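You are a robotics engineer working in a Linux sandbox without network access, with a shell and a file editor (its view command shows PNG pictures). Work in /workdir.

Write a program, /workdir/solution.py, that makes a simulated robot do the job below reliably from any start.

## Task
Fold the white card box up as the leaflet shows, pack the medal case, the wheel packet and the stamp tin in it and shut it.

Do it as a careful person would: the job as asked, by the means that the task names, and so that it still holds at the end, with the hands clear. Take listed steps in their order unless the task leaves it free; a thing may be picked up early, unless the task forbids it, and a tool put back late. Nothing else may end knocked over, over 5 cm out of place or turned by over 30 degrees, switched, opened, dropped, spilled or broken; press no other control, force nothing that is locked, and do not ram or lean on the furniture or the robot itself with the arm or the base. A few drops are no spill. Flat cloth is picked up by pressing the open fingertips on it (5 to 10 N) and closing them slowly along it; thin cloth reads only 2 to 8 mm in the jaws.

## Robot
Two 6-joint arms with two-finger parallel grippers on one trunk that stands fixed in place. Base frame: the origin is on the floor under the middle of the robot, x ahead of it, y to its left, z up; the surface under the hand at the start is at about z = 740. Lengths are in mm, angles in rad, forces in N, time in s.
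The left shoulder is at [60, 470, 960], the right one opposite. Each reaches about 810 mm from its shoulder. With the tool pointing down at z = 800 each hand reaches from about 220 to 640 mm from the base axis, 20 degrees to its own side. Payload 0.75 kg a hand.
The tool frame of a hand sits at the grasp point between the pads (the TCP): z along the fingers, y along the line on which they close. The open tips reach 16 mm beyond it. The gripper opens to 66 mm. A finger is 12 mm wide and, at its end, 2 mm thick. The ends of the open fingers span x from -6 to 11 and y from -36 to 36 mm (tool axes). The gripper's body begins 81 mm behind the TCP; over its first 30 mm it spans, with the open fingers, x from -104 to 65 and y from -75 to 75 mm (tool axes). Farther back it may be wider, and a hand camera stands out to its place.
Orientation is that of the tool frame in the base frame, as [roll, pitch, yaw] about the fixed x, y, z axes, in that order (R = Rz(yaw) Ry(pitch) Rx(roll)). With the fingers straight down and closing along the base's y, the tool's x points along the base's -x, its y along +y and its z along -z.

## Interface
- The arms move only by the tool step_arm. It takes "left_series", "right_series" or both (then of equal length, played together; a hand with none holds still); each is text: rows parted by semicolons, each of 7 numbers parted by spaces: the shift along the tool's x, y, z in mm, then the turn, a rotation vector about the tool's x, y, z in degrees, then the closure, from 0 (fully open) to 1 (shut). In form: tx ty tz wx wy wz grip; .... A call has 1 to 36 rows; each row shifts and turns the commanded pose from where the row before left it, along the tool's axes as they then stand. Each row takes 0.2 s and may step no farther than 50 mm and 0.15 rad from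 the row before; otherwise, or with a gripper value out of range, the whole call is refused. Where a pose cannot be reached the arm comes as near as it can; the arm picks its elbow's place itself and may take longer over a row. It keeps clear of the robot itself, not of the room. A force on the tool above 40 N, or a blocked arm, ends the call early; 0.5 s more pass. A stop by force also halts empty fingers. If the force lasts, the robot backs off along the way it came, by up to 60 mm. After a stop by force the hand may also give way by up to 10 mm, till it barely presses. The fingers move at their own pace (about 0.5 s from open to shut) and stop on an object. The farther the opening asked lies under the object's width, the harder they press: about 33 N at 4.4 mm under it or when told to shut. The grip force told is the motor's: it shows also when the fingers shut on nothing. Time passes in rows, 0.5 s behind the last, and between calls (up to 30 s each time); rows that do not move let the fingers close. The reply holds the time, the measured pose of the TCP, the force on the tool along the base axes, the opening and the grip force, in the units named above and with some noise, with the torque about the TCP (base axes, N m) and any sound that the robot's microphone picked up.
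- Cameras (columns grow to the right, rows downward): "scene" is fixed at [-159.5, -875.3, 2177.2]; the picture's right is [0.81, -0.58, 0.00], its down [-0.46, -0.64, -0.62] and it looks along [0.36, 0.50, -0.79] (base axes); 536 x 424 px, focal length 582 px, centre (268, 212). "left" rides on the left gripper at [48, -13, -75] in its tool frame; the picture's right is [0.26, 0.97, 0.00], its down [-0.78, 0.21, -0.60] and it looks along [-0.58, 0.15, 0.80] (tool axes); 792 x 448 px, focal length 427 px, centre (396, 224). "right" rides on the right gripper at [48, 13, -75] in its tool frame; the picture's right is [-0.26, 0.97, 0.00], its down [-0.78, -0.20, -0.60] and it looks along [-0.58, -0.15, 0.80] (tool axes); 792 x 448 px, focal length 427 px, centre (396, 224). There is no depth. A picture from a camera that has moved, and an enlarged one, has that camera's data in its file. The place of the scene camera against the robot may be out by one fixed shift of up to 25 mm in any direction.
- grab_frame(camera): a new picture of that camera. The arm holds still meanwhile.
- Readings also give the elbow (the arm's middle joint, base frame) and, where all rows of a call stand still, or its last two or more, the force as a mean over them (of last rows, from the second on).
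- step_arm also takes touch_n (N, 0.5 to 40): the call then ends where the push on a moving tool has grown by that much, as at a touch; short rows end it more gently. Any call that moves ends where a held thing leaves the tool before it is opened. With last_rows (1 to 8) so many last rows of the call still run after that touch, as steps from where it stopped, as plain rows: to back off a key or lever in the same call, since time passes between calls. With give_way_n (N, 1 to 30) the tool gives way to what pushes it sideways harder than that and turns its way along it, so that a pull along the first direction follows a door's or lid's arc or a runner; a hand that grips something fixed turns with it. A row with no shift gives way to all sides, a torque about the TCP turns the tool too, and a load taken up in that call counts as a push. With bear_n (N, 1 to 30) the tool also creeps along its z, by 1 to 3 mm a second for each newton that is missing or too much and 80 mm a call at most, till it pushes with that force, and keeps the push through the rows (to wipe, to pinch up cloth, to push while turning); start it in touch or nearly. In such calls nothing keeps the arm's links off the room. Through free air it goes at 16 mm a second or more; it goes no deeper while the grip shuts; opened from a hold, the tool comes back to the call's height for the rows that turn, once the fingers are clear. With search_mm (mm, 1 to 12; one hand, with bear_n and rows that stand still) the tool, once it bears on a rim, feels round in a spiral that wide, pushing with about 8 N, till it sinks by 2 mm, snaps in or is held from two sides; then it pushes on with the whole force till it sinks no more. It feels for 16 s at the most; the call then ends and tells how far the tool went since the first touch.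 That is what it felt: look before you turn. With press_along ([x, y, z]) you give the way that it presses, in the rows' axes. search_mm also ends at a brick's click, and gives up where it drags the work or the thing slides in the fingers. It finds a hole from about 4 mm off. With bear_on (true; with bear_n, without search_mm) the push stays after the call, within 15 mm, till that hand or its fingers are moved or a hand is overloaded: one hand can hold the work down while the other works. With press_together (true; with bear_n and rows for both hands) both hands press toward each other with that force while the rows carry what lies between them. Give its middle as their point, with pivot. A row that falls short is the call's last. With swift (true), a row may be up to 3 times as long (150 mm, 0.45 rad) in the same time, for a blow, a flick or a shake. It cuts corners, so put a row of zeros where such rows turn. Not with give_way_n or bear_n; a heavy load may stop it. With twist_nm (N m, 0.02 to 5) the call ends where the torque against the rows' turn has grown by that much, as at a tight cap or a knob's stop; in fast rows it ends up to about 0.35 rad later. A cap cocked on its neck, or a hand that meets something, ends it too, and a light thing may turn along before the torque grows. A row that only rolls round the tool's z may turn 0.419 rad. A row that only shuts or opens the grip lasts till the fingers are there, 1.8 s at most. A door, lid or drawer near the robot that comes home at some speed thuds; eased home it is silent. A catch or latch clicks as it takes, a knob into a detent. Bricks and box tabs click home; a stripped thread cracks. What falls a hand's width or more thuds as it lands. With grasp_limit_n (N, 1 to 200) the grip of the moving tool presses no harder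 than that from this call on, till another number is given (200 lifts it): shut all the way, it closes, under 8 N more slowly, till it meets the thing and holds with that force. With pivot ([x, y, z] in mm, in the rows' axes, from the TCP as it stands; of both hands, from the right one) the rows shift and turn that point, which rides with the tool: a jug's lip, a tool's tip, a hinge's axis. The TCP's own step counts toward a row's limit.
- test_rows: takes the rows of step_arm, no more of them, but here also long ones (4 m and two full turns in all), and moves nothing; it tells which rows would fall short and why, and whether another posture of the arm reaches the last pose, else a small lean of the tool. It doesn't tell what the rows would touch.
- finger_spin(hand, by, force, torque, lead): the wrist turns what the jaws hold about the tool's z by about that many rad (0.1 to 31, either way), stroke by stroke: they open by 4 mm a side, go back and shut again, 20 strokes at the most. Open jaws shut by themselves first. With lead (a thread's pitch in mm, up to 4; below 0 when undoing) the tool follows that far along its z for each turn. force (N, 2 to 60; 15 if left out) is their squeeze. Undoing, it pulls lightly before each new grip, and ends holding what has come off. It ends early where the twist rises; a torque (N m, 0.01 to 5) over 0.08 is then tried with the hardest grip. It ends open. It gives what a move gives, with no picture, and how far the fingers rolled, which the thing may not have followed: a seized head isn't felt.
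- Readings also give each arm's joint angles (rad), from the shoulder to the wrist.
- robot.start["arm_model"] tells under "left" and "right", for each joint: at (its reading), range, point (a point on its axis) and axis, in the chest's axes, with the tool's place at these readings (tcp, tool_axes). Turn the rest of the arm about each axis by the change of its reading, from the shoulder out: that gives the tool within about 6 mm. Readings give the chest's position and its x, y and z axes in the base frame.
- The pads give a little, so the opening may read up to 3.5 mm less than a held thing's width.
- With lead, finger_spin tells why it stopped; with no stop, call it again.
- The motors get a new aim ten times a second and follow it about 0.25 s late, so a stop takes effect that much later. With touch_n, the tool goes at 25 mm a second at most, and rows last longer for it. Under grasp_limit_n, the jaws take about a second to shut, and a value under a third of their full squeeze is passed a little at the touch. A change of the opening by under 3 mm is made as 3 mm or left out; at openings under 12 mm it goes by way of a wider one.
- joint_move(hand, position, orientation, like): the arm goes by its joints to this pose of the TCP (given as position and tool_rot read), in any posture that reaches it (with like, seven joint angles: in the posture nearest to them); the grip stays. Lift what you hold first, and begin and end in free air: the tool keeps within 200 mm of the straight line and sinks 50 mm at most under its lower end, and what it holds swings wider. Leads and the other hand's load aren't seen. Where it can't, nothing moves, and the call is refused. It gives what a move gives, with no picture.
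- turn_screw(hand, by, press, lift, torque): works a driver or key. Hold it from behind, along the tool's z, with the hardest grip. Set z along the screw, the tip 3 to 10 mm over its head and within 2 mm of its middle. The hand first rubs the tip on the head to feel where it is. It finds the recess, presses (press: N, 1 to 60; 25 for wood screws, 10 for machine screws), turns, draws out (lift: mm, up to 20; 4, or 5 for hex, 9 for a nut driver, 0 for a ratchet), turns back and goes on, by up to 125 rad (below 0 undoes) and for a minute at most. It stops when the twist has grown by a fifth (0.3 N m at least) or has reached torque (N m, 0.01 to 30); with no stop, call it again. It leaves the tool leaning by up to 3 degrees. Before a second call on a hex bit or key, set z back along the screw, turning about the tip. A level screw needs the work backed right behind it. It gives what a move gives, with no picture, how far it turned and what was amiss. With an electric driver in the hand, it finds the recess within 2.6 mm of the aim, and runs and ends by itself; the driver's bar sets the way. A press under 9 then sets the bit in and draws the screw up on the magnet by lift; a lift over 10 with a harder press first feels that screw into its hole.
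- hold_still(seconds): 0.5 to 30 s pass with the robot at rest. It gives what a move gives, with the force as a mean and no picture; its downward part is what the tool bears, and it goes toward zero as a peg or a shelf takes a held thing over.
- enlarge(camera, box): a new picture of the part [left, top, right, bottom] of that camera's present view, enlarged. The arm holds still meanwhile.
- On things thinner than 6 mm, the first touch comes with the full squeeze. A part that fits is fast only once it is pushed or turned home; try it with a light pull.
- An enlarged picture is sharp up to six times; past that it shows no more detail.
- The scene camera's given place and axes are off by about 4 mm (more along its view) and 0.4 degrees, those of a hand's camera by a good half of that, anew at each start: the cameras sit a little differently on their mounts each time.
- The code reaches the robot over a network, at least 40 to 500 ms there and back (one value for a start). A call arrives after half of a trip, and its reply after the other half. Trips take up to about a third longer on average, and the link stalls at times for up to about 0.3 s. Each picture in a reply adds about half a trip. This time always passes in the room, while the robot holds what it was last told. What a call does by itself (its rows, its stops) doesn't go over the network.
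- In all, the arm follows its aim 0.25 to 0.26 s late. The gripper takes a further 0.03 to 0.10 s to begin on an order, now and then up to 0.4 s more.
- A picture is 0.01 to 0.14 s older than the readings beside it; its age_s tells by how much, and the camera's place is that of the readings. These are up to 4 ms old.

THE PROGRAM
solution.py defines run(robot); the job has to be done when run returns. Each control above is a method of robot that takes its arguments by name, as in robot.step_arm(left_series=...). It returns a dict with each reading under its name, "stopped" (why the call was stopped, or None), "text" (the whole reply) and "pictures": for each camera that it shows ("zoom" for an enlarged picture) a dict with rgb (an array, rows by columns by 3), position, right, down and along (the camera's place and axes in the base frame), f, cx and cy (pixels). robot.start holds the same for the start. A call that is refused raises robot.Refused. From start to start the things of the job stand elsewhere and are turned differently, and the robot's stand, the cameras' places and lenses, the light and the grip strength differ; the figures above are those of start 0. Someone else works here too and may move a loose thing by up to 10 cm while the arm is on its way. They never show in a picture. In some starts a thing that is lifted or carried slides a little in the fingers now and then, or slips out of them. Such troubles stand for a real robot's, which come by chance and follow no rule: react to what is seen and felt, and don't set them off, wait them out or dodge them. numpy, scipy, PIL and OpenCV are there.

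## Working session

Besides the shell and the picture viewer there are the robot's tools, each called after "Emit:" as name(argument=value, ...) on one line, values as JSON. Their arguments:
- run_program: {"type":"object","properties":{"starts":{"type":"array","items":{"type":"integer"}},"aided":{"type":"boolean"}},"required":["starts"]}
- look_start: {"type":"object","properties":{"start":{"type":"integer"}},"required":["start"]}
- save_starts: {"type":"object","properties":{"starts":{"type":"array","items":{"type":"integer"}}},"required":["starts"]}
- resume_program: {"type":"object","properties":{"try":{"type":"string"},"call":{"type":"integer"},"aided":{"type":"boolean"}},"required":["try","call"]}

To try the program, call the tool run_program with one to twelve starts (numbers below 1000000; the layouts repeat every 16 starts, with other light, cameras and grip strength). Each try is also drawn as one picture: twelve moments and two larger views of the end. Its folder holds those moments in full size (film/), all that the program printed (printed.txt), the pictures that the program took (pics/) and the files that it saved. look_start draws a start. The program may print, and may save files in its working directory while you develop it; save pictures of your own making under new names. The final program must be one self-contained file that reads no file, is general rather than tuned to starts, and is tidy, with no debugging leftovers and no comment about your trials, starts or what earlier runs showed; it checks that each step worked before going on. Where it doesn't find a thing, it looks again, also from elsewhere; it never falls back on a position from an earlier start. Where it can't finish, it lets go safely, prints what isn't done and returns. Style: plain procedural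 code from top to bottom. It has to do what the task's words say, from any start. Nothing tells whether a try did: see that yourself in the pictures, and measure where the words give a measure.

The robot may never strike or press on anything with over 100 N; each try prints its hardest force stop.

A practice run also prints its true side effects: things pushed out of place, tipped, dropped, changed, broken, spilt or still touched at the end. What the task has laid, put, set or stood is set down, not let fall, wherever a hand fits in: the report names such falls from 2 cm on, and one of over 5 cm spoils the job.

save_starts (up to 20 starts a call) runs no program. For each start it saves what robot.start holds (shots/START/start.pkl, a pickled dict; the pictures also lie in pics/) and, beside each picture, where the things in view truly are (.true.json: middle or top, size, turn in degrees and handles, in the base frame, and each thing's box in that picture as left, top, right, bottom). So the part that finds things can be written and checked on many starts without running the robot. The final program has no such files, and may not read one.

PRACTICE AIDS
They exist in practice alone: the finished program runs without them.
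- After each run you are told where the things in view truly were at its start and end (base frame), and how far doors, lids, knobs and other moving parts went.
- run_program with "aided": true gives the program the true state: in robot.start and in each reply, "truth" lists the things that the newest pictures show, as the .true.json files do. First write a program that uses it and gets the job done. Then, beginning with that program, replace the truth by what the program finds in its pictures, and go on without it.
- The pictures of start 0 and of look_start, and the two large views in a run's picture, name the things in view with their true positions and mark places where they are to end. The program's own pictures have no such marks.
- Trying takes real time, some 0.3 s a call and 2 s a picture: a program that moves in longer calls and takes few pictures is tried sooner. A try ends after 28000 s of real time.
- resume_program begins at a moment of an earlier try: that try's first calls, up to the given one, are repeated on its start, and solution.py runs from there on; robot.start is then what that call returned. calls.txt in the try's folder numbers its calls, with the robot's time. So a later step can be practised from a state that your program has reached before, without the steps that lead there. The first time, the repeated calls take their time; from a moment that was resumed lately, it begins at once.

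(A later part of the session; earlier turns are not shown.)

Emit:
resume_program(try="084_start21", call=170, aided=true)

```text
start 21: the program ran to its end; ended at 391 s after 25 calls; force stops 0; side effects: sale box back is still touched; picture: runs/086_start21/film.png
truly, at the start (base frame, mm): white card box middle [413.0, 124.0, 741.0], turned 34.0 degrees; medal case middle [284.0, -183.0, 750.0], turned -1.0 degrees; white card box inside top [412.0, 125.0, 743.0], turned 34.0 degrees; wheel packet middle [446.0, 453.0, 750.0], turned 131.0 degrees; stamp tin middle [378.0, -250.0, 749.0], turned -82.0 degrees; white card box left back ear middle [263.0, 149.0, 741.0], turned to 0.0 degrees (shut 90.0, open 0.0); white card box back wall middle [354.0, 212.0, 741.0], turned to -0.0 degrees (shut 90.0, open 0.0); white card box left side middle [322.0, 62.0, 741.0], turned to 0.0 degrees (shut 90.0, open 0.0); white card box left lid wing middle [213.0, 241.0, 741.0], turned to 0.0 degrees (shut 90.0, open 0.0); white card box lid middle [298.0, 295.0, 741.0], turned to 0.0 degrees (shut 90.0, open 0.0); white card box left front ear middle [382.0, -27.0, 741.0], turned to -0.0 degrees (shut 90.0, open 0.0); white card box right back ear middle [446.0, 273.0, 741.0], turned to 0.0 degrees (shut 90.0, open 0.0); white card box right lid wing middle [380.0, 354.0, 741.0], turned to 0.0 degrees (shut 90.0, open 0.0); white card box right side middle [505.0, 186.0, 741.0], turned to 0.0 degrees (shut 90.0, open 0.0); white card box lid flap middle [244.0, 374.0, 741.0], turned to 0.0 degrees (shut 90.0, open 0.0); white card box front wall middle [473.0, 36.0, 741.0], turned to -0.0 degrees (shut 90.0, open 0.0)
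truly, at the end (base frame, mm): white card box middle [394.0, -83.0, 741.0], turned 29.0 degrees; white card box inside top [393.0, -82.0, 743.0], turned 29.0 degrees; wheel packet middle [446.0, 453.0, 750.0], turned 131.0 degrees; stamp tin middle [375.0, -442.0, 749.0], turned 179.0 degrees; white card box back wall middle [342.0, 9.0, 741.0], turned to -0.0 degrees (shut 90.0, open 0.0); white card box right back ear middle [438.0, 63.0, 742.0], turned to 0.0 degrees (shut 90.0, open 0.0); white card box right lid wing middle [379.0, 149.0, 742.0], turned to 0.9 degrees (shut 90.0, open 0.0); white card box lid middle [293.0, 97.0, 742.0], turned to 0.1 degrees (shut 90.0, open 0.0); white card box right side middle [490.0, -29.0, 742.0], turned to 0.0 degrees (shut 90.0, open 0.0); white card box lid flap middle [246.0, 180.0, 742.0], turned to -0.0 degrees (shut 90.0, open 0.0); white card box left back ear middle [246.0, -46.0, 742.0], turned to 0.0 degrees (shut 90.0, open 0.0); white card box left lid wing middle [203.0, 50.0, 742.0], turned to 1.3 degrees (shut 90.0, open 0.0); white card box left side middle [297.0, -137.0, 742.0], turned to 0.0 degrees (shut 90.0, open 0.0); white card box front wall middle [445.0, -175.0, 742.0], turned to 0.0 degrees (shut 90.0, open 0.0); white card box right front ear middle [543.0, -123.0, 742.0], turned to 0.0 degrees (shut 90.0, open 0.0); white card box wall top middle [459.0, -199.0, 742.0], turned to 0.0 degrees (shut 90.0, open 0.0)
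truly, parts that move: white card box left back ear turns from 90 (shut) to 0 (open) degrees: 0 at the start, 0 to 0 on the way, 0 at the end; white card box back wall turns from 90 (shut) to 0 (open) degrees: -0 at the start, -0 to -0 on the way, -0 at the end; white card box left side turns from 90 (shut) to 0 (open) degrees: 0 at the start, 0 to 0 on the way, 0 at the end; white card box left lid wing turns from 90 (shut) to 0 (open) degrees: 0 at the start, -2.9 to 1.3 on the way, 1.3 at the end; white card box lid turns from 90 (shut) to 0 (open) degrees: 0 at the start, 0 to 13.3 on the way, 0.1 at the end; white card box left front ear turns from 90 (shut) to 0 (open) degrees: -0 at the start, -0 to -0 on the way, 0 at the end; white card box right back ear turns from 90 (shut) to 0 (open) degrees: 0 at the start, 0 to 0 on the way, 0 at the end; white card box right lid wing turns from 90 (shut) to 0 (open) degrees: 0 at the start, 0 to 3 on the way, 0.9 at the end
```

```bash
cd /workdir/runs/086_start21; tail -n +3 brief.txt; ls pics
```

```text
  down rel[10.4 -0.5  0.5] e [ 0.3 -0.5  0.6] op 30.2 F [-0. -0. 17.] padtilt 6.3 [0.0, 0.0]
  in rel[-1.4 -0.8  0.7] e [-2.6 -0.6  1.1] op 32.5 F [15.  4. 12.] padtilt 6.5 [0.0, 0.1]
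  up2 rel[-1.9 -2.   0.7] e [-3.6 -1.8 -0.4] op 33.4 F [ 6. -3. -8.] padtilt 6.6 [1.3, 0.8]
  up4 rel[-2.1 -2.1  0.8] e [-3.6 -1.9 -0.9] op 33.2 F [ 8. -2. -9.] padtilt 6.8 [3.0, 1.4]
  up7 rel[-2.  -1.9  0.8] e [-3.4 -1.6 -0.6] op 32.9 F [ 9. -1. -8.] padtilt 6.8 [6.0, 2.7]
  up9 rel[-1.9 -2.3  0.9] e [-3.  -2.1 -0.1] op 32.3 F [ 9. -1. -8.] padtilt 6.7 [8.2, 2.8]
  up9 rel[-2.  -2.3  0.9] e [-3.2 -2.2  0.1] op 32.3 F [10.  0. -9.] padtilt 6.7 [8.3, 2.8]
  up11 rel[-2.  -2.2  1. ] e [-3.  -2.  -0.3] op 32.3 F [ 9.  0. -8.] padtilt 6.7 [10.1, 2.8]
  up13 rel[-1.8 -2.1  1.4] e [-3.  -1.9 -0. ] op 32.5 F [ 9. -0. -7.] padtilt 6.7 [12.1, 2.8]
  up13 rel[-1.9 -2.3  1.2] e [-3.1 -2.1  0.3] op 32.3 F [ 8. -1. -7.] padtilt 6.7 [12.3, 2.8]
  up15 rel[-2.  -2.4  1.4] e [-2.6 -2.  -2. ] op 32.1 F [  8.  -2. -10.] padtilt 6.7 [13.3, 3.0]
  up17 rel[-22.    2.2  44.7] e [-17.2   5.4   4.8] op 30.4 F [-1.  0. -7.] padtilt 8.0 [0.1, 0.9]
  up19 rel[-22.9   2.1  49.3] e [-16.8   5.8   4.7] op 30.4 F [-1. -0. -6.] padtilt 8.0 [0.1, 0.9]
  up21 rel[-23.7   1.3  52.7] e [-16.2   5.7   3.5] op 30.4 F [-0.  0. -7.] padtilt 8.1 [0.1, 0.9]
  up25 rel[-26.4  -0.1  60.7] e [-15.5   5.8   2.5] op 30.4 F [ 0.  1. -7.] padtilt 8.1 [0.1, 0.9]
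halt
end t=391 real 120
221_scene.json
221_scene.png
222_zoom.json
222_zoom.png
226_scene.json
226_scene.png
227_zoom.json
227_zoom.png
```

```bash
cd /workdir/tool; cat ed.py; cat dr.sh; python3 - <<'E'
from ed import *
sub('''    move(hand, pose(option, 0, 10), pose(option, 0, 10, upward=-8), step=3)
    move_both({hand: [pose(option, 0, inward=force, upward=-6)],
''','''    move(hand, pose(option, 0, 10), pose(option, 0, 10, upward=-6), step=3)
    # A tip that drags on the table jams, so it comes up to the edge just above where it has felt the table.
    felt = (tips(pose_now(hand)) - tips(pose_aimed(hand)))[2]
    move(hand, pose(option, 0, 12, 12), pose(option, 0, 8, felt + 1), pose(option, 0, -2, felt + 1), step=2)
    move_both({hand: [pose(option, 0, 0, felt, inward, -5) for inward in (2, force)],
''',1)
sub('''    def plan(side):
        normal = vec(0.367 * side, 0.93, 0)
''','''    def plan(side):
        if near_trunk(state['box']):
            return (np.inf,)
        normal = vec(0.367 * side, 0.93, 0)
''',1)
sub('''def room_for(box):
    """Whether the box would lie on the table and off the leaflet at this place."""
    R, origin = box_frame(box)
    return cdist(''','''def near_trunk(box):
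    """Whether a panel that rises at this place could meet the robot's trunk."""
    return rim(box)[:, 0].min() < PLATFORM[3][0] + 15


def room_for(box):
    """Whether the box would lie on the table, and off the trunk and the leaflet, at this place."""
    R, origin = box_frame(box)
    return not near_trunk(box) and cdist(''',1)
sub('''insist('lift the lid off the table', crease_lid, lambda: folds('lid') > 24)''','''insist('lift the lid off the table', crease_lid, lambda: folds('lid') > 24, 8)''',1)
E
./mk.py lib; ./dr.sh 0 1 2 3 4 5 6 7 8 9 10 11 12 13 14 15 2>&1 | cut -c1-400
```

```text
import glob
def sub(a,b,n=1):
    fs=[f for f in sorted(glob.glob('/workdir/src/*.py')) if a in open(f).read()]
    assert fs and (n==0 or sum(open(f).read().count(a) for f in fs)==n),(a[:60],[(f,open(f).read().count(a)) for f in fs])
    for f in fs: s=open(f).read(); open(f,'w').write(s.replace(a,b))
def fn(text,after=None):
    """replace the function of that name (or insert after another); a bare name deletes it"""
    import re
    text=text.strip('\n'); name=re.match(r'(?:def )?(\w+)',text).group(1); key=after or name
    for f in sorted(glob.glob('/workdir/src/*.py')):
        s=open(f).read(); m=re.search(r'^def %s\(.*?(?=\n\n\n|\n*\Z)'%key,s,re.S|re.M)
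        if m:
            if after: s=s[:m.end()]+'\n\n\n'+text+s[m.end():]
            elif text==name: s=s[:m.start()]+s[m.end():].lstrip('\n')
            else: s=s[:m.start()]+text+s[m.end():]
            open(f,'w').write(s.rstrip('\n')+'\n'); return
    raise KeyError(key)
#!/bin/bash
cd /workdir/tool
printf '%s\n' "$@" | xargs -P2 -I{} sh -c 'OMP_NUM_THREADS=1 timeout 280 python3 dry.py {} > /tmp/d_{}.txt 2>&1'
for s in "$@"; do grep -vE '^ +(~|File|try:|raise)' /tmp/d_$s.txt | sed -E 's/ unseen.*//; s/, [0-9]+ plans [0-9]+s//; s/^(#[0-9]+) [a-z_ ]+ t=[0-9]+/\1/; s/[a-zT+-]+=-?[0-9]+/&/g; s/ (s[+-]|[fb]e[+-]|w[+-]|fl|[lTftib])=-?[0-9]+//g; s/  >//g; /^leaflet/d' | tr -d '\n' | sed -E 's/ +/ /g; s/ ?\([a-z ]+->[^)]*\)/*/g; s/ (lift the lid off the table|pack the [a-z]+ [a-z]+)//g; s/pack the [a-z ]+t=[0-9]+//g'; echo; done
=== layout 0#2 [c5]chosen 1 (0, 1) [((-20, 1), np.float64(1.7)), ((-20, -1), np.float64(8.1)), ((-10, 1), np.float64(0.3)), ((-10, -1), np.float64(0.6)), ((0, 1), np.float64(0.3)), ((0, -1), np.float64(0.7)), ((10, 1), np.float64(0.2)), ((10, -1), np.float64(0.8)), ((20, 1), np.float64(0.2)), ((20, -1), np.float64(0.8))] play({hand: [(q, pose[2], NO_PUSH) for q in best[1]]}, loose=True) log(' %.0f
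=== layout 1#2 [c5]chosen 1 (0, 1) [((-20, 1), np.float64(1.7)), ((-20, -1), np.float64(8.1)), ((-10, 1), np.float64(0.3)), ((-10, -1), np.float64(0.6)), ((0, 1), np.float64(0.3)), ((0, -1), np.float64(0.7)), ((10, 1), np.float64(0.2)), ((10, -1), np.float64(0.8)), ((20, 1), np.float64(0.2)), ((20, -1), np.float64(0.8))] play({hand: [(q, pose[2], NO_PUSH) for q in best[1]]}, loose=True) log(' %.0f
=== layout 2#2 [c5]chosen 1 (0, 1) [((-20, 1), np.float64(1.7)), ((-20, -1), np.float64(8.1)), ((-10, 1), np.float64(0.3)), ((-10, -1), np.float64(0.6)), ((0, 1), np.float64(0.3)), ((0, -1), np.float64(0.7)), ((10, 1), np.float64(0.2)), ((10, -1), np.float64(0.8)), ((20, 1), np.float64(0.2)), ((20, -1), np.float64(0.8))] play({hand: [(q, pose[2], NO_PUSH) for q in best[1]]}, loose=True) log(' %.0f
=== layout 3#2 [c5]chosen 1 (0, 1) [((-20, 1), np.float64(1.7)), ((-20, -1), np.float64(8.1)), ((-10, 1), np.float64(0.3)), ((-10, -1), np.float64(0.6)), ((0, 1), np.float64(0.3)), ((0, -1), np.float64(0.7)), ((10, 1), np.float64(0.2)), ((10, -1), np.float64(0.8)), ((20, 1), np.float64(0.2)), ((20, -1), np.float64(0.8))] play({hand: [(q, pose[2], NO_PUSH) for q in best[1]]}, loose=True) log(' %.0f
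=== layout 4#2 [c5]chosen 1 (0, 1) [((-20, 1), np.float64(1.7)), ((-20, -1), np.float64(8.1)), ((-10, 1), np.float64(0.3)), ((-10, -1), np.float64(0.6)), ((0, 1), np.float64(0.3)), ((0, -1), np.float64(0.7)), ((10, 1), np.float64(0.2)), ((10, -1), np.float64(0.8)), ((20, 1), np.float64(0.2)), ((20, -1), np.float64(0.8))] play({hand: [(q, pose[2], NO_PUSH) for q in best[1]]}, loose=True) log(' %.0f
=== layout 5#2 [c5]chosen 1 (0, 1) [((-20, 1), np.float64(1.7)), ((-20, -1), np.float64(8.1)), ((-10, 1), np.float64(0.3)), ((-10, -1), np.float64(0.6)), ((0, 1), np.float64(0.3)), ((0, -1), np.float64(0.7)), ((10, 1), np.float64(0.2)), ((10, -1), np.float64(0.8)), ((20, 1), np.float64(0.2)), ((20, -1), np.float64(0.8))] play({hand: [(q, pose[2], NO_PUSH) for q in best[1]]}, loose=True) log(' %.0f
=== layout 6#2 [c5]chosen 1 (0, 1) [((-20, 1), np.float64(1.7)), ((-20, -1), np.float64(8.1)), ((-10, 1), np.float64(0.3)), ((-10, -1), np.float64(0.6)), ((0, 1), np.float64(0.3)), ((0, -1), np.float64(0.7)), ((10, 1), np.float64(0.2)), ((10, -1), np.float64(0.8)), ((20, 1), np.float64(0.2)), ((20, -1), np.float64(0.8))] play({hand: [(q, pose[2], NO_PUSH) for q in best[1]]}, loose=True) log(' %.0f
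=== layout 7#2 [c5]chosen 1 (0, 1) [((-20, 1), np.float64(1.7)), ((-20, -1), np.float64(8.1)), ((-10, 1), np.float64(0.3)), ((-10, -1), np.float64(0.6)), ((0, 1), np.float64(0.3)), ((0, -1), np.float64(0.7)), ((10, 1), np.float64(0.2)), ((10, -1), np.float64(0.8)), ((20, 1), np.float64(0.2)), ((20, -1), np.float64(0.8))] play({hand: [(q, pose[2], NO_PUSH) for q in best[1]]}, loose=True) log(' %.0f
=== layout 8#2 [c5]chosen 1 (0, 1) [((-20, 1), np.float64(1.7)), ((-20, -1), np.float64(8.1)), ((-10, 1), np.float64(0.3)), ((-10, -1), np.float64(0.6)), ((0, 1), np.float64(0.3)), ((0, -1), np.float64(0.7)), ((10, 1), np.float64(0.2)), ((10, -1), np.float64(0.8)), ((20, 1), np.float64(0.2)), ((20, -1), np.float64(0.8))] play({hand: [(q, pose[2], NO_PUSH) for q in best[1]]}, loose=True) log(' %.0f
=== layout 9#2 [c5]chosen 1 (0, 1) [((-20, 1), np.float64(1.7)), ((-20, -1), np.float64(8.1)), ((-10, 1), np.float64(0.3)), ((-10, -1), np.float64(0.6)), ((0, 1), np.float64(0.3)), ((0, -1), np.float64(0.7)), ((10, 1), np.float64(0.2)), ((10, -1), np.float64(0.8)), ((20, 1), np.float64(0.2)), ((20, -1), np.float64(0.8))] play({hand: [(q, pose[2], NO_PUSH) for q in best[1]]}, loose=True) log(' %.0f
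=== layout 10#2 [c5]chosen 1 (0, 1) [((-20, 1), np.float64(1.7)), ((-20, -1), np.float64(8.1)), ((-10, 1), np.float64(0.3)), ((-10, -1), np.float64(0.6)), ((0, 1), np.float64(0.3)), ((0, -1), np.float64(0.7)), ((10, 1), np.float64(0.2)), ((10, -1), np.float64(0.8)), ((20, 1), np.float64(0.2)), ((20, -1), np.float64(0.8))] play({hand: [(q, pose[2], NO_PUSH) for q in best[1]]}, loose=True) log(' %.0
=== layout 11#2 [c5]chosen 1 (0, 1) [((-20, 1), np.float64(1.7)), ((-20, -1), np.float64(8.1)), ((-10, 1), np.float64(0.3)), ((-10, -1), np.float64(0.6)), ((0, 1), np.float64(0.3)), ((0, -1), np.float64(0.7)), ((10, 1), np.float64(0.2)), ((10, -1), np.float64(0.8)), ((20, 1), np.float64(0.2)), ((20, -1), np.float64(0.8))] play({hand: [(q, pose[2], NO_PUSH) for q in best[1]]}, loose=True) log(' %.0
=== layout 12#2 [c5]chosen 1 (0, 1) [((-20, 1), np.float64(1.7)), ((-20, -1), np.float64(8.1)), ((-10, 1), np.float64(0.3)), ((-10, -1), np.float64(0.6)), ((0, 1), np.float64(0.3)), ((0, -1), np.float64(0.7)), ((10, 1), np.float64(0.2)), ((10, -1), np.float64(0.8)), ((20, 1), np.float64(0.2)), ((20, -1), np.float64(0.8))] play({hand: [(q, pose[2], NO_PUSH) for q in best[1]]}, loose=True) log(' %.0
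=== layout 13#2 [c5]chosen 1 (0, 1) [((-20, 1), np.float64(1.7)), ((-20, -1), np.float64(8.1)), ((-10, 1), np.float64(0.3)), ((-10, -1), np.float64(0.6)), ((0, 1), np.float64(0.3)), ((0, -1), np.float64(0.7)), ((10, 1), np.float64(0.2)), ((10, -1), np.float64(0.8)), ((20, 1), np.float64(0.2)), ((20, -1), np.float64(0.8))] play({hand: [(q, pose[2], NO_PUSH) for q in best[1]]}, loose=True) log(' %.0
=== layout 14#2 [c5]chosen 1 (0, 1) [((-20, 1), np.float64(1.7)), ((-20, -1), np.float64(8.1)), ((-10, 1), np.float64(0.3)), ((-10, -1), np.float64(0.6)), ((0, 1), np.float64(0.3)), ((0, -1), np.float64(0.7)), ((10, 1), np.float64(0.2)), ((10, -1), np.float64(0.8)), ((20, 1), np.float64(0.2)), ((20, -1), np.float64(0.8))] play({hand: [(q, pose[2], NO_PUSH) for q in best[1]]}, loose=True) log(' %.0
=== layout 15#2 [c5]chosen 1 (0, 1) [((-20, 1), np.float64(1.7)), ((-20, -1), np.float64(8.1)), ((-10, 1), np.float64(0.3)), ((-10, -1), np.float64(0.6)), ((0, 1), np.float64(0.3)), ((0, -1), np.float64(0.7)), ((10, 1), np.float64(0.2)), ((10, -1), np.float64(0.8)), ((20, 1), np.float64(0.2)), ((20, -1), np.float64(0.8))] play({hand: [(q, pose[2], NO_PUSH) for q in best[1]]}, loose=True) log(' %.0
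```

```bash
cd /workdir/tool; grep -n "solution" dry.py; sed -i "s#/workdir/solution.py#/tmp/dry_solution.py#" dry.py; sed -i '2a cat ../src/*.py dbg.py > /tmp/dry_solution.py' dr.sh; sed -i 's/timeout 280/timeout 900/' dr.sh; grep -n "solution" dry.py; nproc; ./mk.py stop=4; (./dr.sh 0 1 2 3 4 5 6 7 8 9 10 11 12 13 14 15 > /tmp/dr_all.txt 2>&1 &)
```

```text
1:"""dry.py LAYOUT...: kinematic run of solution.py (built with dbg) with an ideal card"""
6:    g=runpy.run_path('/workdir/solution.py'); G=g['run'].__globals__; state=G['state']; G['DBG'].update(cheat=True,echo=True)
1:"""dry.py LAYOUT...: kinematic run of solution.py (built with dbg) with an ideal card"""
6:    g=runpy.run_path('/tmp/dry_solution.py'); G=g['run'].__globals__; state=G['state']; G['DBG'].update(cheat=True,echo=True)
2
```

Emit:
run_program(starts=[21,36,47,17], aided=true)

```text
start 21: the program ran to its end; ended at 550 s after 259 calls; force stops 0; side effects: none; picture: runs/087_start21/film.png
truly, at the start (base frame, mm): white card box middle [413.0, 124.0, 741.0], turned 34.0 degrees; medal case middle [284.0, -183.0, 750.0], turned -1.0 degrees; white card box inside top [412.0, 125.0, 743.0], turned 34.0 degrees; wheel packet middle [446.0, 453.0, 750.0], turned 131.0 degrees; stamp tin middle [378.0, -250.0, 749.0], turned -82.0 degrees; white card box left back ear middle [263.0, 149.0, 741.0], turned to 0.0 degrees (shut 90.0, open 0.0); white card box back wall middle [354.0, 212.0, 741.0], turned to -0.0 degrees (shut 90.0, open 0.0); white card box left side middle [322.0, 62.0, 741.0], turned to 0.0 degrees (shut 90.0, open 0.0); white card box left lid wing middle [213.0, 241.0, 741.0], turned to 0.0 degrees (shut 90.0, open 0.0); white card box lid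 middle [298.0, 295.0, 741.0], turned to 0.0 degrees (shut 90.0, open 0.0); white card box left front ear middle [382.0, -27.0, 741.0], turned to -0.0 degrees (shut 90.0, open 0.0); white card box right back ear middle [446.0, 273.0, 741.0], turned to 0.0 degrees (shut 90.0, open 0.0); white card box right lid wing middle [380.0, 354.0, 741.0], turned to 0.0 degrees (shut 90.0, open 0.0); white card box right side middle [505.0, 186.0, 741.0], turned to 0.0 degrees (shut 90.0, open 0.0); white card box lid flap middle [244.0, 374.0, 741.0], turned to 0.0 degrees (shut 90.0, open 0.0); white card box front wall middle [473.0, 36.0, 741.0], turned to -0.0 degrees (shut 90.0, open 0.0)
truly, at the end (base frame, mm): white card box middle [408.0, -56.0, 742.0], turned 0.0 degrees; medal case middle [495.0, -522.0, 750.0], turned -96.0 degrees; white card box inside top [408.0, -54.0, 743.0], turned 0.0 degrees; wheel packet middle [446.0, 453.0, 750.0], turned 131.0 degrees; stamp tin middle [378.0, -443.0, 749.0], turned -178.0 degrees; white card box lid flap middle [411.0, 222.0, 830.0], turned to 1.4 degrees (shut 90.0, open 0.0); white card box inner wall middle [407.0, -216.0, 742.0], turned to -0.0 degrees (shut 90.0, open 0.0); white card box lid middle [410.0, 140.0, 781.0], turned to 30.6 degrees (shut 90.0, open 0.0); white card box wall top middle [407.0, -189.0, 741.0], turned to 0.0 degrees (shut 90.0, open 0.0); white card box front wall middle [407.0, -161.0, 741.0], turned to 0.0 degrees (shut 90.0, open 0.0); white card box left lid wing middle [309.0, 144.0, 782.0], turned to 0.1 degrees (shut 90.0, open 0.0); white card box right front ear middle [518.0, -164.0, 742.0], turned to 0.0 degrees (shut 90.0, open 0.0); white card box right lid wing middle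 [510.0, 142.0, 782.0], turned to 1.0 degrees (shut 90.0, open 0.0); white card box left front ear middle [297.0, -162.0, 742.0], turned to 0.0 degrees (shut 90.0, open 0.0); white card box right side middle [519.0, -56.0, 742.0], turned to 0.0 degrees (shut 90.0, open 0.0); white card box back wall middle [409.0, 50.0, 742.0], turned to -0.0 degrees (shut 90.0, open 0.0)
truly, parts that move: white card box left back ear turns from 90 (shut) to 0 (open) degrees: 0 at the start, 0 to 0 on the way, 0 at the end; white card box back wall turns from 90 (shut) to 0 (open) degrees: -0 at the start, -0.1 to -0 on the way, -0 at the end; white card box left side turns from 90 (shut) to 0 (open) degrees: 0 at the start, 0 to 0 on the way, 0 at the end; white card box left lid wing turns from 90 (shut) to 0 (open) degrees: 0 at the start, 0 to 0.1 on the way, 0.1 at the end; white card box lid turns from 90 (shut) to 0 (open) degrees: 0 at the start, 0 to 66 on the way, 30.6 at the end; white card box left front ear turns from 90 (shut) to 0 (open) degrees: -0 at the start, -0 to -0 on the way, 0 at the end; white card box right back ear turns from 90 (shut) to 0 (open) degrees: 0 at the start, 0 to 0 on the way, 0 at the end; white card box right lid wing turns from 90 (shut) to 0 (open) degrees: 0 at the start, 0 to 1.9 on the way, 1 at the end

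start 36: the program ran to its end; ended at 592 s after 230 calls; force stops 0; side effects: none; picture: runs/087_start36/film.png
truly, at the start (base frame, mm): white card box middle [408.0, 31.0, 741.0], turned 29.0 degrees; medal case middle [399.0, -229.0, 750.0], turned -80.0 degrees; white card box inside top [407.0, 32.0, 743.0], turned 29.0 degrees; wheel packet middle [389.0, 464.0, 750.0], turned -15.0 degrees; stamp tin middle [528.0, -261.0, 749.0], turned 75.0 degrees; white card box lid middle [308.0, 211.0, 741.0], turned to -0.0 degrees (shut 90.0, open 0.0); white card box back wall middle [357.0, 123.0, 741.0], turned to -0.0 degrees (shut 90.0, open 0.0); white card box left lid wing middle [219.0, 165.0, 741.0], turned to 0.0 degrees (shut 90.0, open 0.0); white card box left back ear middle [260.0, 69.0, 741.0], turned to 0.0 degrees (shut 90.0, open 0.0); white card box right lid wing middle [395.0, 262.0, 741.0], turned to 0.0 degrees (shut 90.0, open 0.0); white card box right back ear middle [454.0, 176.0, 741.0], turned to 0.0 degrees (shut 90.0, open 0.0); white card box lid flap middle [262.0, 295.0, 741.0], turned to 0.0 degrees (shut 90.0, open 0.0); white card box left side middle [311.0, -23.0, 741.0], turned to 0.0 degrees (shut 90.0, open 0.0); white card box left front ear middle [363.0, -117.0, 741.0], turned to -0.0 degrees (shut 90.0, open 0.0); white card box right side middle [505.0, 84.0, 741.0], turned to 0.0 degrees (shut 90.0, open 0.0); white card box front wall middle [459.0, -62.0, 741.0], turned to -0.0 degrees (shut 90.0, open 0.0)
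truly, at the end (base frame, mm): white card box middle [404.0, -47.0, 742.0], turned 0.0 degrees; medal case middle [422.0, -435.0, 750.0], turned -89.0 degrees; white card box inside top [404.0, -45.0, 743.0], turned 0.0 degrees; wheel packet middle [389.0, 464.0, 750.0], turned -15.0 degrees; stamp tin middle [585.0, -499.0, 749.0], turned 1.0 degrees; white card box lid flap middle [403.0, 231.0, 829.0], turned to 1.2 degrees (shut 90.0, open 0.0); white card box lid middle [403.0, 149.0, 780.0], turned to 30.5 degrees (shut 90.0, open 0.0); white card box inner wall middle [404.0, -207.0, 742.0], turned to -0.0 degrees (shut 90.0, open 0.0); white card box left lid wing middle [303.0, 151.0, 782.0], turned to 0.0 degrees (shut 90.0, open 0.0); white card box wall top middle [404.0, -180.0, 742.0], turned to -0.0 degrees (shut 90.0, open 0.0); white card box front wall middle [404.0, -153.0, 742.0], turned to 0.0 degrees (shut 90.0, open 0.0); white card box right front ear middle [515.0, -154.0, 742.0], turned to 0.0 degrees (shut 90.0, open 0.0); white card box right lid wing middle [504.0, 151.0, 782.0], turned to 1.1 degrees (shut 90.0, open 0.0); white card box left front ear middle [294.0, -155.0, 742.0], turned to 0.0 degrees (shut 90.0, open 0.0); white card box right side middle [515.0, -47.0, 742.0], turned to 0.0 degrees (shut 90.0, open 0.0); white card box back wall middle [404.0, 59.0, 742.0], turned to -0.0 degrees (shut 90.0, open 0.0)
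truly, parts that move: white card box lid turns from 90 (shut) to 0 (open) degrees: -0 at the start, -0 to 66.2 on the way, 30.5 at the end; white card box back wall turns from 90 (shut) to 0 (open) degrees: -0 at the start, -0.1 to -0 on the way, -0 at the end; white card box left lid wing turns from 90 (shut) to 0 (open) degrees: 0 at the start, 0 to 0 on the way, 0 at the end; white card box left back ear turns from 90 (shut) to 0 (open) degrees: 0 at the start, 0 to 0 on the way, 0 at the end; white card box right lid wing turns from 90 (shut) to 0 (open) degrees: 0 at the start, 0 to 2.1 on the way, 1.1 at the end; white card box right back ear turns from 90 (shut) to 0 (open) degrees: 0 at the start, 0 to 0 on the way, 0 at the end; white card box lid flap turns from 90 (shut) to 0 (open) degrees: 0 at the start, 0 to 2.6 on the way, 1.2 at the end; white card box left side turns from 90 (shut) to 0 (open) degrees: 0 at the start, 0 to 0 on the way, 0 at the end

start 47: the program ran to its end; ended at 346 s after 148 calls; force stops 0; side effects: none; picture: runs/087_start47/film.png
truly, at the start (base frame, mm): white card box middle [417.0, 15.0, 741.0], turned 21.0 degrees; medal case middle [570.0, -329.0, 750.0], turned -107.0 degrees; white card box inside top [416.0, 17.0, 743.0], turned 21.0 degrees; wheel packet middle [283.0, 394.0, 750.0], turned -119.0 degrees; stamp tin middle [459.0, -278.0, 749.0], turned -36.0 degrees; white card box back wall middle [379.0, 114.0, 741.0], turned to -0.0 degrees (shut 90.0, open 0.0); white card box lid middle [342.0, 207.0, 741.0], turned to 0.0 degrees (shut 90.0, open 0.0); white card box right back ear middle [482.0, 153.0, 741.0], turned to 0.0 degrees (shut 90.0, open 0.0); white card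 box right lid wing middle [435.0, 247.0, 741.0], turned to 0.0 degrees (shut 90.0, open 0.0); white card box left back ear middle [276.0, 73.0, 741.0], turned to 0.0 degrees (shut 90.0, open 0.0); white card box left front ear middle [353.0, -125.0, 741.0], turned to -0.0 degrees (shut 90.0, open 0.0); white card box left lid wing middle [248.0, 174.0, 741.0], turned to 0.0 degrees (shut 90.0, open 0.0); white card box inner wall middle [475.0, -134.0, 741.0], turned to 0.0 degrees (shut 90.0, open 0.0); white card box lid flap middle [308.0, 297.0, 741.0], turned to 0.0 degrees (shut 90.0, open 0.0); white card box wall top middle [465.0, -109.0, 741.0], turned to -0.0 degrees (shut 90.0, open 0.0); white card box right side middle [520.0, 55.0, 741.0], turned to 0.0 degrees (shut 90.0, open 0.0)
truly, at the end (base frame, mm): white card box middle [406.0, -43.0, 742.0], turned 1.0 degrees; medal case middle [582.0, -390.0, 750.0], turned -91.0 degrees; white card box inside top [406.0, -42.0, 743.0], turned 1.0 degrees; wheel packet middle [283.0, 394.0, 750.0], turned -119.0 degrees; stamp tin middle [469.0, -434.0, 749.0], turned 2.0 degrees; white card box lid flap middle [403.0, 233.0, 832.0], turned to 0.9 degrees (shut 90.0, open 0.0); white card box lid middle [404.0, 152.0, 782.0], turned to 31.5 degrees (shut 90.0, open 0.0); white card box left lid wing middle [304.0, 153.0, 783.0], turned to 1.2 degrees (shut 90.0, open 0.0); white card box inner wall middle [408.0, -203.0, 742.0], turned to -0.0 degrees (shut 90.0, open 0.0); white card box wall top middle [408.0, -176.0, 742.0], turned to -0.0 degrees (shut 90.0, open 0.0); white card box front wall middle [407.0, -149.0, 742.0], turned to 0.0 degrees (shut 90.0, open 0.0); white card box right lid wing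 middle [504.0, 155.0, 783.0], turned to 0.0 degrees (shut 90.0, open 0.0); white card box right front ear middle [518.0, -150.0, 742.0], turned to 0.0 degrees (shut 90.0, open 0.0); white card box left front ear middle [297.0, -152.0, 742.0], turned to 0.0 degrees (shut 90.0, open 0.0); white card box back wall middle [405.0, 63.0, 742.0], turned to -0.0 degrees (shut 90.0, open 0.0); white card box right side middle [517.0, -42.0, 742.0], turned to 0.1 degrees (shut 90.0, open 0.0)
truly, parts that move: white card box back wall turns from 90 (shut) to 0 (open) degrees: -0 at the start, -0.1 to -0 on the way, -0 at the end; white card box lid turns from 90 (shut) to 0 (open) degrees: 0 at the start, 0 to 67.2 on the way, 31.5 at the end; white card box right back ear turns from 90 (shut) to 0 (open) degrees: 0 at the start, 0 to 0 on the way, 0 at the end; white card box right lid wing turns from 90 (shut) to 0 (open) degrees: 0 at the start, 0 to 0 on the way, 0 at the end; white card box left back ear turns from 90 (shut) to 0 (open) degrees: 0 at the start, 0 to 0 on the way, 0 at the end; white card box left front ear turns from 90 (shut) to 0 (open) degrees: -0 at the start, -0 to -0 on the way, 0 at the end; white card box left lid wing turns from 90 (shut) to 0 (open) degrees: 0 at the start, 0 to 1.6 on the way, 1.2 at the end; white card box inner wall turns from 90 (shut) to 0 (open) degrees: 0 at the start, 0 to 0 on the way, -0 at the end

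start 17: the program ran to its end; ended at 486 s after 197 calls; force stops 0; side effects: none; picture: runs/087_start17/film.png
truly, at the start (base frame, mm): white card box middle [512.0, 189.0, 741.0], turned 9.0 degrees; medal case middle [432.0, -158.0, 750.0], turned -52.0 degrees; white card box inside top [512.0, 191.0, 743.0], turned 9.0 degrees; wheel packet middle [333.0, 485.0, 750.0], turned 73.0 degrees; stamp tin middle [598.0, -265.0, 749.0], turned -85.0 degrees; white card box left side middle [403.0, 172.0, 741.0], turned to 0.0 degrees (shut 90.0, open 0.0); white card box left back ear middle [387.0, 276.0, 741.0], turned to 0.0 degrees (shut 90.0, open 0.0); white card box left front ear middle [420.0, 66.0, 741.0], turned to -0.0 degrees (shut 90.0, open 0.0); white card box back wall middle [496.0, 294.0, 741.0], turned to -0.0 degrees (shut 90.0, open 0.0); white card box left lid wing middle [381.0, 381.0, 741.0], turned to 0.0 degrees (shut 90.0, open 0.0); white card box front wall middle [529.0, 85.0, 741.0], turned to -0.0 degrees (shut 90.0, open 0.0); white card box lid middle [480.0, 393.0, 741.0], turned to 0.0 degrees (shut 90.0, open 0.0); white card box wall top middle [533.0, 58.0, 741.0], turned to -0.0 degrees (shut 90.0, open 0.0); white card box inner wall middle [537.0, 31.0, 741.0], turned to 0.0 degrees (shut 90.0, open 0.0); white card box right side middle [622.0, 207.0, 741.0], turned to 0.0 degrees (shut 90.0, open 0.0); white card box right back ear middle [605.0, 310.0, 741.0], turned to 0.0 degrees (shut 90.0, open 0.0)
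truly, at the end (base frame, mm): white card box middle [414.0, -48.0, 742.0], turned 1.0 degrees; medal case middle [563.0, -397.0, 750.0], turned -90.0 degrees; white card box inside top [414.0, -47.0, 743.0], turned 1.0 degrees; wheel packet middle [312.0, 541.0, 750.0], turned 0.0 degrees; white card box lid flap middle [411.0, 229.0, 831.0], turned to 0.5 degrees (shut 90.0, open 0.0); white card box lid middle [412.0, 147.0, 781.0], turned to 31.3 degrees (shut 90.0, open 0.0); white card box left lid wing middle [311.0, 148.0, 783.0], turned to -0.1 degrees (shut 90.0, open 0.0); white card box inner wall middle [416.0, -208.0, 742.0], turned to -0.0 degrees (shut 90.0, open 0.0); white card box wall top middle [416.0, -181.0, 742.0], turned to -0.0 degrees (shut 90.0, open 0.0); white card box front wall middle [415.0, -154.0, 742.0], turned to 0.0 degrees (shut 90.0, open 0.0); white card box right lid wing middle [512.0, 151.0, 783.0], turned to 0.0 degrees (shut 90.0, open 0.0); white card box right front ear middle [526.0, -154.0, 742.0], turned to 0.0 degrees (shut 90.0, open 0.0); white card box left front ear middle [305.0, -157.0, 742.0], turned to 0.0 degrees (shut 90.0, open 0.0); white card box back wall middle [413.0, 57.0, 742.0], turned to -0.1 degrees (shut 90.0, open 0.0); white card box right side middle [525.0, -47.0, 742.0], turned to 0.1 degrees (shut 90.0, open 0.0); white card box left back ear middle [302.0, 56.0, 742.0], turned to 0.1 degrees (shut 90.0, open 0.0)
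truly, parts that move: white card box left side turns from 90 (shut) to 0 (open) degrees: 0 at the start, 0 to 0 on the way, 0 at the end; white card box left back ear turns from 90 (shut) to 0 (open) degrees: 0 at the start, 0 to 0.1 on the way, 0.1 at the end; white card box left front ear turns from 90 (shut) to 0 (open) degrees: -0 at the start, -0 to -0 on the way, 0 at the end; white card box back wall turns from 90 (shut) to 0 (open) degrees: -0 at the start, -0.1 to -0 on the way, -0.1 at the end; white card box left lid wing turns from 90 (shut) to 0 (open) degrees: 0 at the start, -0.1 to 4.5 on the way, -0.1 at the end; white card box front wall turns from 90 (shut) to 0 (open) degrees: -0 at the start, -0 to -0 on the way, 0 at the end; white card box lid turns from 90 (shut) to 0 (open) degrees: 0 at the start, 0 to 67.5 on the way, 31.3 at the end; white card box wall top turns from 90 (shut) to 0 (open) degrees: -0 at the start, -0 to -0 on the way, -0 at the end
```

```bash
cd /workdir/tool; W=600 ./br.sh 087 21 36 47 17 | grep -v '^$' | grep -v '^ (' ; for s in 21 36 47 17; do grep -E '^ +[0-9]+ [lr]\[-?(9|10)[0-9] 2[56][0-9] -?[0-9]\]' ../runs/087_start$s/log.txt | cut -c1-110; done; cat /tmp/dr_all.txt | cut -c1-500
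```

```text
=== 21
#1 clear_way t=230 (stamp tin off [-3. 2. -1.]) (medal case off [-6. -4. 5.]) (medal case off [ 2. -4. -8.]) (medal case off [-2. -1. 7.]) (medal case off [ 1. -6. -1.])
#2 lift the lid off the table t=352 (medal case off [0. 3. 6.]) > x=472 y=-140 yaw=37 [c9 from inf] > l=31
#3 shift_box t=517 > x=408 y=-54 yaw=-0haltend t=550 real 645
=== 36
#1 clear_way t=246 (medal case off [-1. 1. 3.])
#2 lift the lid off the table t=310 Trying to put the medal case aside: there is no room for the medal case. > x=411 y=26 yaw=28Trying to put the medal case aside: there is no room for the medal case. > > x=436 y=-124 yaw=25 [c6 from inf] > l=31 w+=3
#3 shift_box t=559 > x=406 y=-52 yaw=-0haltend t=591 real 716
=== 47
#1 clear_way t=146 (stamp tin off [-3. -1. -1.]) (medal case off [-3. -0. 0.])
#2 lift the lid off the table t=201 > x=439 y=-46 yaw=19 [c6 from 43] > l=32
#3 shift_box t=316 > x=408 yaw=-0haltend t=346 real 404
=== 17
#1 clear_way t=198 
#2 lift the lid off the table t=263 > x=442 y=-27 yaw=4 > [c7 from inf] > l=31
#3 shift_box t=454 > x=411 y=-50 yaw=0haltend t=485 real 559
    455 l[101 263 2] e[-1 0 0] 30.2 |
    460 l[97 252 3] e[0 1 0] 30.0 |
    461 l[98 254 2] e[-1 -2 0] 32.3 r[33 110 3] e[-1 0 -1] 55.7 |
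    496 l[101 263 2] e[0 3 0] 30.4 |
    500 l[97 252 3] e[2 2 -1] 30.6 |
    502 l[98 254 2] e[1 -1 0] 31.9 F22 r[33 110 4] e[3 0 -1] 56.3 |
    255 l[-100 264 2] e[2 0 0] 30.3 |
    260 l[-96 253 4] e[0 1 -1] 30.3 |
    261 l[-96 255 3] e[2 -2 0] 32.1 F23 r[-33 115 9] e[2 -1 -1] 55.5 |
    388 l[-95 266 2] e[0 2 0] 29.9 |
    392 l[-91 255 3] e[-1 2 -1] 30.2 |
    394 l[-91 257 2] e[0 0 0] 32.0 r[-33 110 4] e[0 2 0] 56.2 |
=== layout 0#1**#2 [c3] x=442 y=-83 yaw=19#3 x=410 y=-50 yaw=0#4 [c6]#5 [c7]#6 yaw=12 [c6 from 20]#7 [c7]#8 x=385 y=20 yaw=-12 [c8 from 18]#9 [c12]#13 y=-85 yaw=0 [c6 from inf]#14 [c7]#15 [c5]#16 x=410 y=-15 [c5 from 14]#17 [c1]#18 [c3]#19 [c3]#20 x=385 y=55 yaw=-12 [c13 from inf]#21 x=410 y=-15 yaw=0 [c7 from 24]#22*#23*#24* #25 end real 27calls 426 pics 66
=== layout 1#1**#2* x=410 y=-50 yaw=8 [c2 from inf]#3 yaw=0#4 [c6]#5 [c7]#6 yaw=12 [c6 from 20]#7 [c7]#8 x=385 y=20 yaw=-12 [c8 from 18]#9 [c12]#13 y=-85 yaw=0 [c6 from inf]#14 [c7]#15 [c5]#16 x=410 y=-15 [c5 from 14]#17 [c1]#18 [c3]#19 [c3]#20 x=385 y=55 yaw=-12 [c13 from inf]#21 x=410 y=-15 yaw=0 [c7 from 24]#22*#23*#24* #25 end real 27calls 449 pics 71
=== layout 2#1**#2 [c2] x=412 y=-88 yaw=-7#3 y=-50 yaw=0#4 [c6]#5 [c7]#6 yaw=12 [c6 from 20]#7 [c7]#8* x=385 y=20 yaw=-12 [c8 from 18]#9 [c12]#13 y=-85 yaw=0 [c6 from inf]#14 [c7]#15 [c5]#16 x=410 y=-15 [c5 from 14]#17 [c1]#18 [c3]#19 [c3]#20 x=385 y=55 yaw=-12 [c13 from inf]#21 x=410 y=-15 yaw=0 [c7 from 24]#22*#23*#24* #25 end real 28calls 439 pics 69
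=== layout 3#1**#2 [c2] x=439 y=-100 yaw=-5#3 x=410 y=-50 yaw=0#4 [c6]#5 [c7]#6 yaw=12 [c7 from 20]#7 [c7]#8* x=385 y=20 yaw=-12 [c8 from 18]#9 [c12]#13 y=-85 yaw=0 [c6 from inf]#14 [c7]#15 [c5]#16 x=410 y=-15 [c5 from 14]#17 [c1]#18 [c3]#19 [c3]#20 x=385 y=55 yaw=-12 [c13 from inf]#21 x=410 y=-15 yaw=0 [c7 from 24]#22*#23*#24* #25 end real 28calls 439 pics 69
=== layout 4#1**#2*** x=435 y=-155 yaw=28 [c3 from inf]#3 x=410 y=-50 yaw=0#4 [c6]#5 [c7]#6 yaw=12 [c6 from 20]#7 [c7]#8 x=385 y=20 yaw=-12 [c8 from 18]#9 [c12]#13 y=-85 yaw=0 [c6 from inf]#14 [c7]#15 [c5]#16 x=410 y=-15 [c5 from 14]#17 [c1]#18 [c3]#19 [c3]#20 x=385 y=55 yaw=-12 [c13 from inf]#21 x=410 y=-15 yaw=0 [c7 from 24]#22*#23*#24* #25 end real 28calls 475 pics 77
=== layout 5#1**#2* x=460 y=-155 yaw=34 [c5 from inf]#3 x=410 y=-50 yaw=0#4 [c6]#5 [c7]#6 yaw=12 [c6 from 20]#7 [c7]#8 x=385 y=20 yaw=-12 [c8 from 18]#9 [c12]#13 y=-85 yaw=0 [c6 from inf]#14 [c7]#15 [c5]#16 x=410 y=-15 [c5 from 14]#17 [c1]#18 [c3]#19 [c3]#20 x=385 y=55 yaw=-12 [c13 from inf]#21 x=410 y=-15 yaw=0 [c7 from 24]#22*#23*#24* #25 end real 27calls 451 pics 71
=== layout 6#1**#2 [c2] x=420 y=-80 yaw=-4#3 x=410 y=-50 yaw=0#4 [c6]#5 [c7]#6 yaw=12 [c6 from 20]#7 [c7]#8* x=385 y=20 yaw=-12 [c8 from 18]#9 [c12]#13 y=-85 yaw=0 [c6 from inf]#14 [c7]#15 [c5]#16 x=410 y=-15 [c5 from 14]#17 [c1]#18 [c3]#19 [c3]#20 x=385 y=55 yaw=-12 [c13 from inf]#21 x=410 y=-15 yaw=0 [c7 from 24]#22*#23*#24* #25 end real 28calls 439 pics 69
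=== layout 7#1*#2 [c9] x=415 yaw=-165#3 x=410 y=50 yaw=-180#4 [c7]#5 [c6]#6 [c6]#7 yaw=168 [c6 from 29]#8 x=435 [c8 from 23]#9** x=385 y=-20 yaw=-168 [c8 from 20]#13 y=85 yaw=-180 [c6 from inf]#14 [c7]#15 x=410 y=15 [c5 from 14]#16 [c6]#17 [c1]#18 [c3]#19 [c3]#20 x=385 y=-55 yaw=-168 [c13 from inf]#22*#23*#24* #25 end real 32calls 442 pics 69
=== layout 8#1**#2* x=410 y=-120 yaw=-24 [c6 from inf]#3 y=-50 yaw=0#4 [c6]#5 [c7]#6* yaw=12 [c6 from 20]#7 [c7]#8 x=385 y=20 yaw=-12 [c8 from 18]#9 [c12]#13 y=-85 yaw=0 [c6 from inf]#14 [c7]#15 [c5]#16 x=410 y=-15 [c5 from 14]#17 [c1]#18 [c3]#19 [c3]#20 x=385 y=55 yaw=-12 [c13 from inf]#21 x=410 y=-15 yaw=0 [c7 from 24]#22*#23*#24* #25 end real 29calls 463 pics 74
=== layout 9#1**#2 [c11] x=386 y=58 yaw=-157#3 x=410 y=50 yaw=-180#4 [c7]#5 [c6]#6 [c6]#7 yaw=168 [c6 from 29]#8 x=435 [c8 from 23]#9* x=385 y=-20 yaw=-168 [c8 from 20]#13 y=85 yaw=-180 [c6 from inf]#14 [c7]#15 x=410 y=15 [c5 from 14]#16 x=385 y=50 [c5 from 13]#17 [c1]#18 [c3]#19 [c3]#20 y=-55 yaw=-168 [c13 from inf]#22*#23*#24* #25 end real 31calls 451 pics 71
=== layout 10#1*#2* x=385 y=55 yaw=9 [c18 from inf]#3 y=-15 yaw=-12#4** y=-155 [c6 from 13]#5 x=410 y=90 yaw=0 [c8 from inf]#6 y=20 yaw=-24 [c9 from 22]#7 x=385 y=55 yaw=0 [c8 from 25]#8 y=20 yaw=-12 [c8 from 29]#9 [c12]#13 x=360 y=-50 [c6 from inf]#14 y=-15 yaw=0 [c8 from inf]#15 [c5]#16 x=385 yaw=-12 [c5 from 34]#17 [c1]#18 [c5]#19 [c3]#20 x=360 y=55 [c12 from inf]#22*#23*#24* #25 end real 32calls 493 pics 80
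=== layout 11#1*#2* x=360 y=-155 yaw=-17 [c3 from inf]#3 x=410 y=-50 yaw=0#4 [c6]#5 [c7]#6 yaw=12 [c6 from 20]#7 [c7]#8 x=360 y=-15 yaw=-12 [c8 from 18]#9 [c12]#13 x=385 y=-85 yaw=0 [c6 from 23]#14 [c7]#15 [c5]#16 x=410 y=20 [c6 from 14]#17 [c2]#18 [c4]#19 [c4]#20* x=385 y=55 yaw=-12 [c13 from inf]#21 y=-50 yaw=0 [c7 from 24]#22*#23*#24* #25 end real 23calls 448 pics 71
=== layout 12#1*#2 [c3] x=360 y=-123#3 x=385 y=-50 yaw=-12#4 [c7]#5* y=-155 yaw=0 [c7 from inf]#6 x=360 y=-85 [c8 from 18]#7* x=385 y=20 [c8 from 23]#8 yaw=-12 [c8 from 24]#9 [c12]#13 x=360 y=-50 yaw=0 [c6 from inf]#14 [c7]#15 [c5]#16 x=385 yaw=-12 [c5 from 35]#17 [c1]#18 [c8]#19 [c3]#20 x=360 y=55 [c12 from inf]#22*#23*#24* #25 end real 30calls 448 pics 71
=== layout 13#1 #2 [c3] x=379 y=-169 yaw=6#3 x=410 y=-50 yaw=0#4 [c6]#5 [c7]#6* yaw=12 [c6 from 20]#7 [c7]#8 x=385 y=20 yaw=-12 [c8 from 18]#9 [c12]#13 y=-85 yaw=0 [c6 from inf]#14 [c7]#15 [c5]#16 x=410 y=-15 [c5 from 14]#17 [c1]#18 [c3]#19 [c3]#20 x=360 y=55 yaw=-12 [c12 from inf]#22*#23*#24* #25 end real 26calls 403 pics 61
=== layout 14#1*#2 [c8] x=438 y=-119 yaw=22#3 x=410 y=-50 yaw=0#4 [c6]#5 [c7]#6 x=385 yaw=12 [c7 from 20]#7 [c7]#8 [c16 from 16]#9 x=435 yaw=-12 [c10 from 20]#13* x=385 y=-85 yaw=0 [c6 from inf]#14 [c7]#15 [c5]#16 x=410 y=-15 [c5 from 14]#17 [c1]#18 [c3]#19 [c3]#20 x=360 y=55 yaw=-12 [c12 from inf]#22*#23*#24* #25 end real 42calls 415 pics 64
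=== layout 15#1**#2 x=435 y=-50 yaw=20 [c5 from 43]#3 x=410 yaw=0#4 [c6]#5 [c7]#6 yaw=12 [c6 from 20]#7 [c7]#8 x=360 y=-15 yaw=-12 [c8 from 18]#9 [c12]#13 x=385 y=-85 yaw=0 [c6 from 23]#14 [c7]#15 [c5]#16 x=410 y=-15 [c5 from 14]#17 [c1]#18 [c3]#19 [c3]#20 x=360 y=55 yaw=-12 [c12 from inf]#22*#23*#24* #25 end real 27calls 426 pics 66
```

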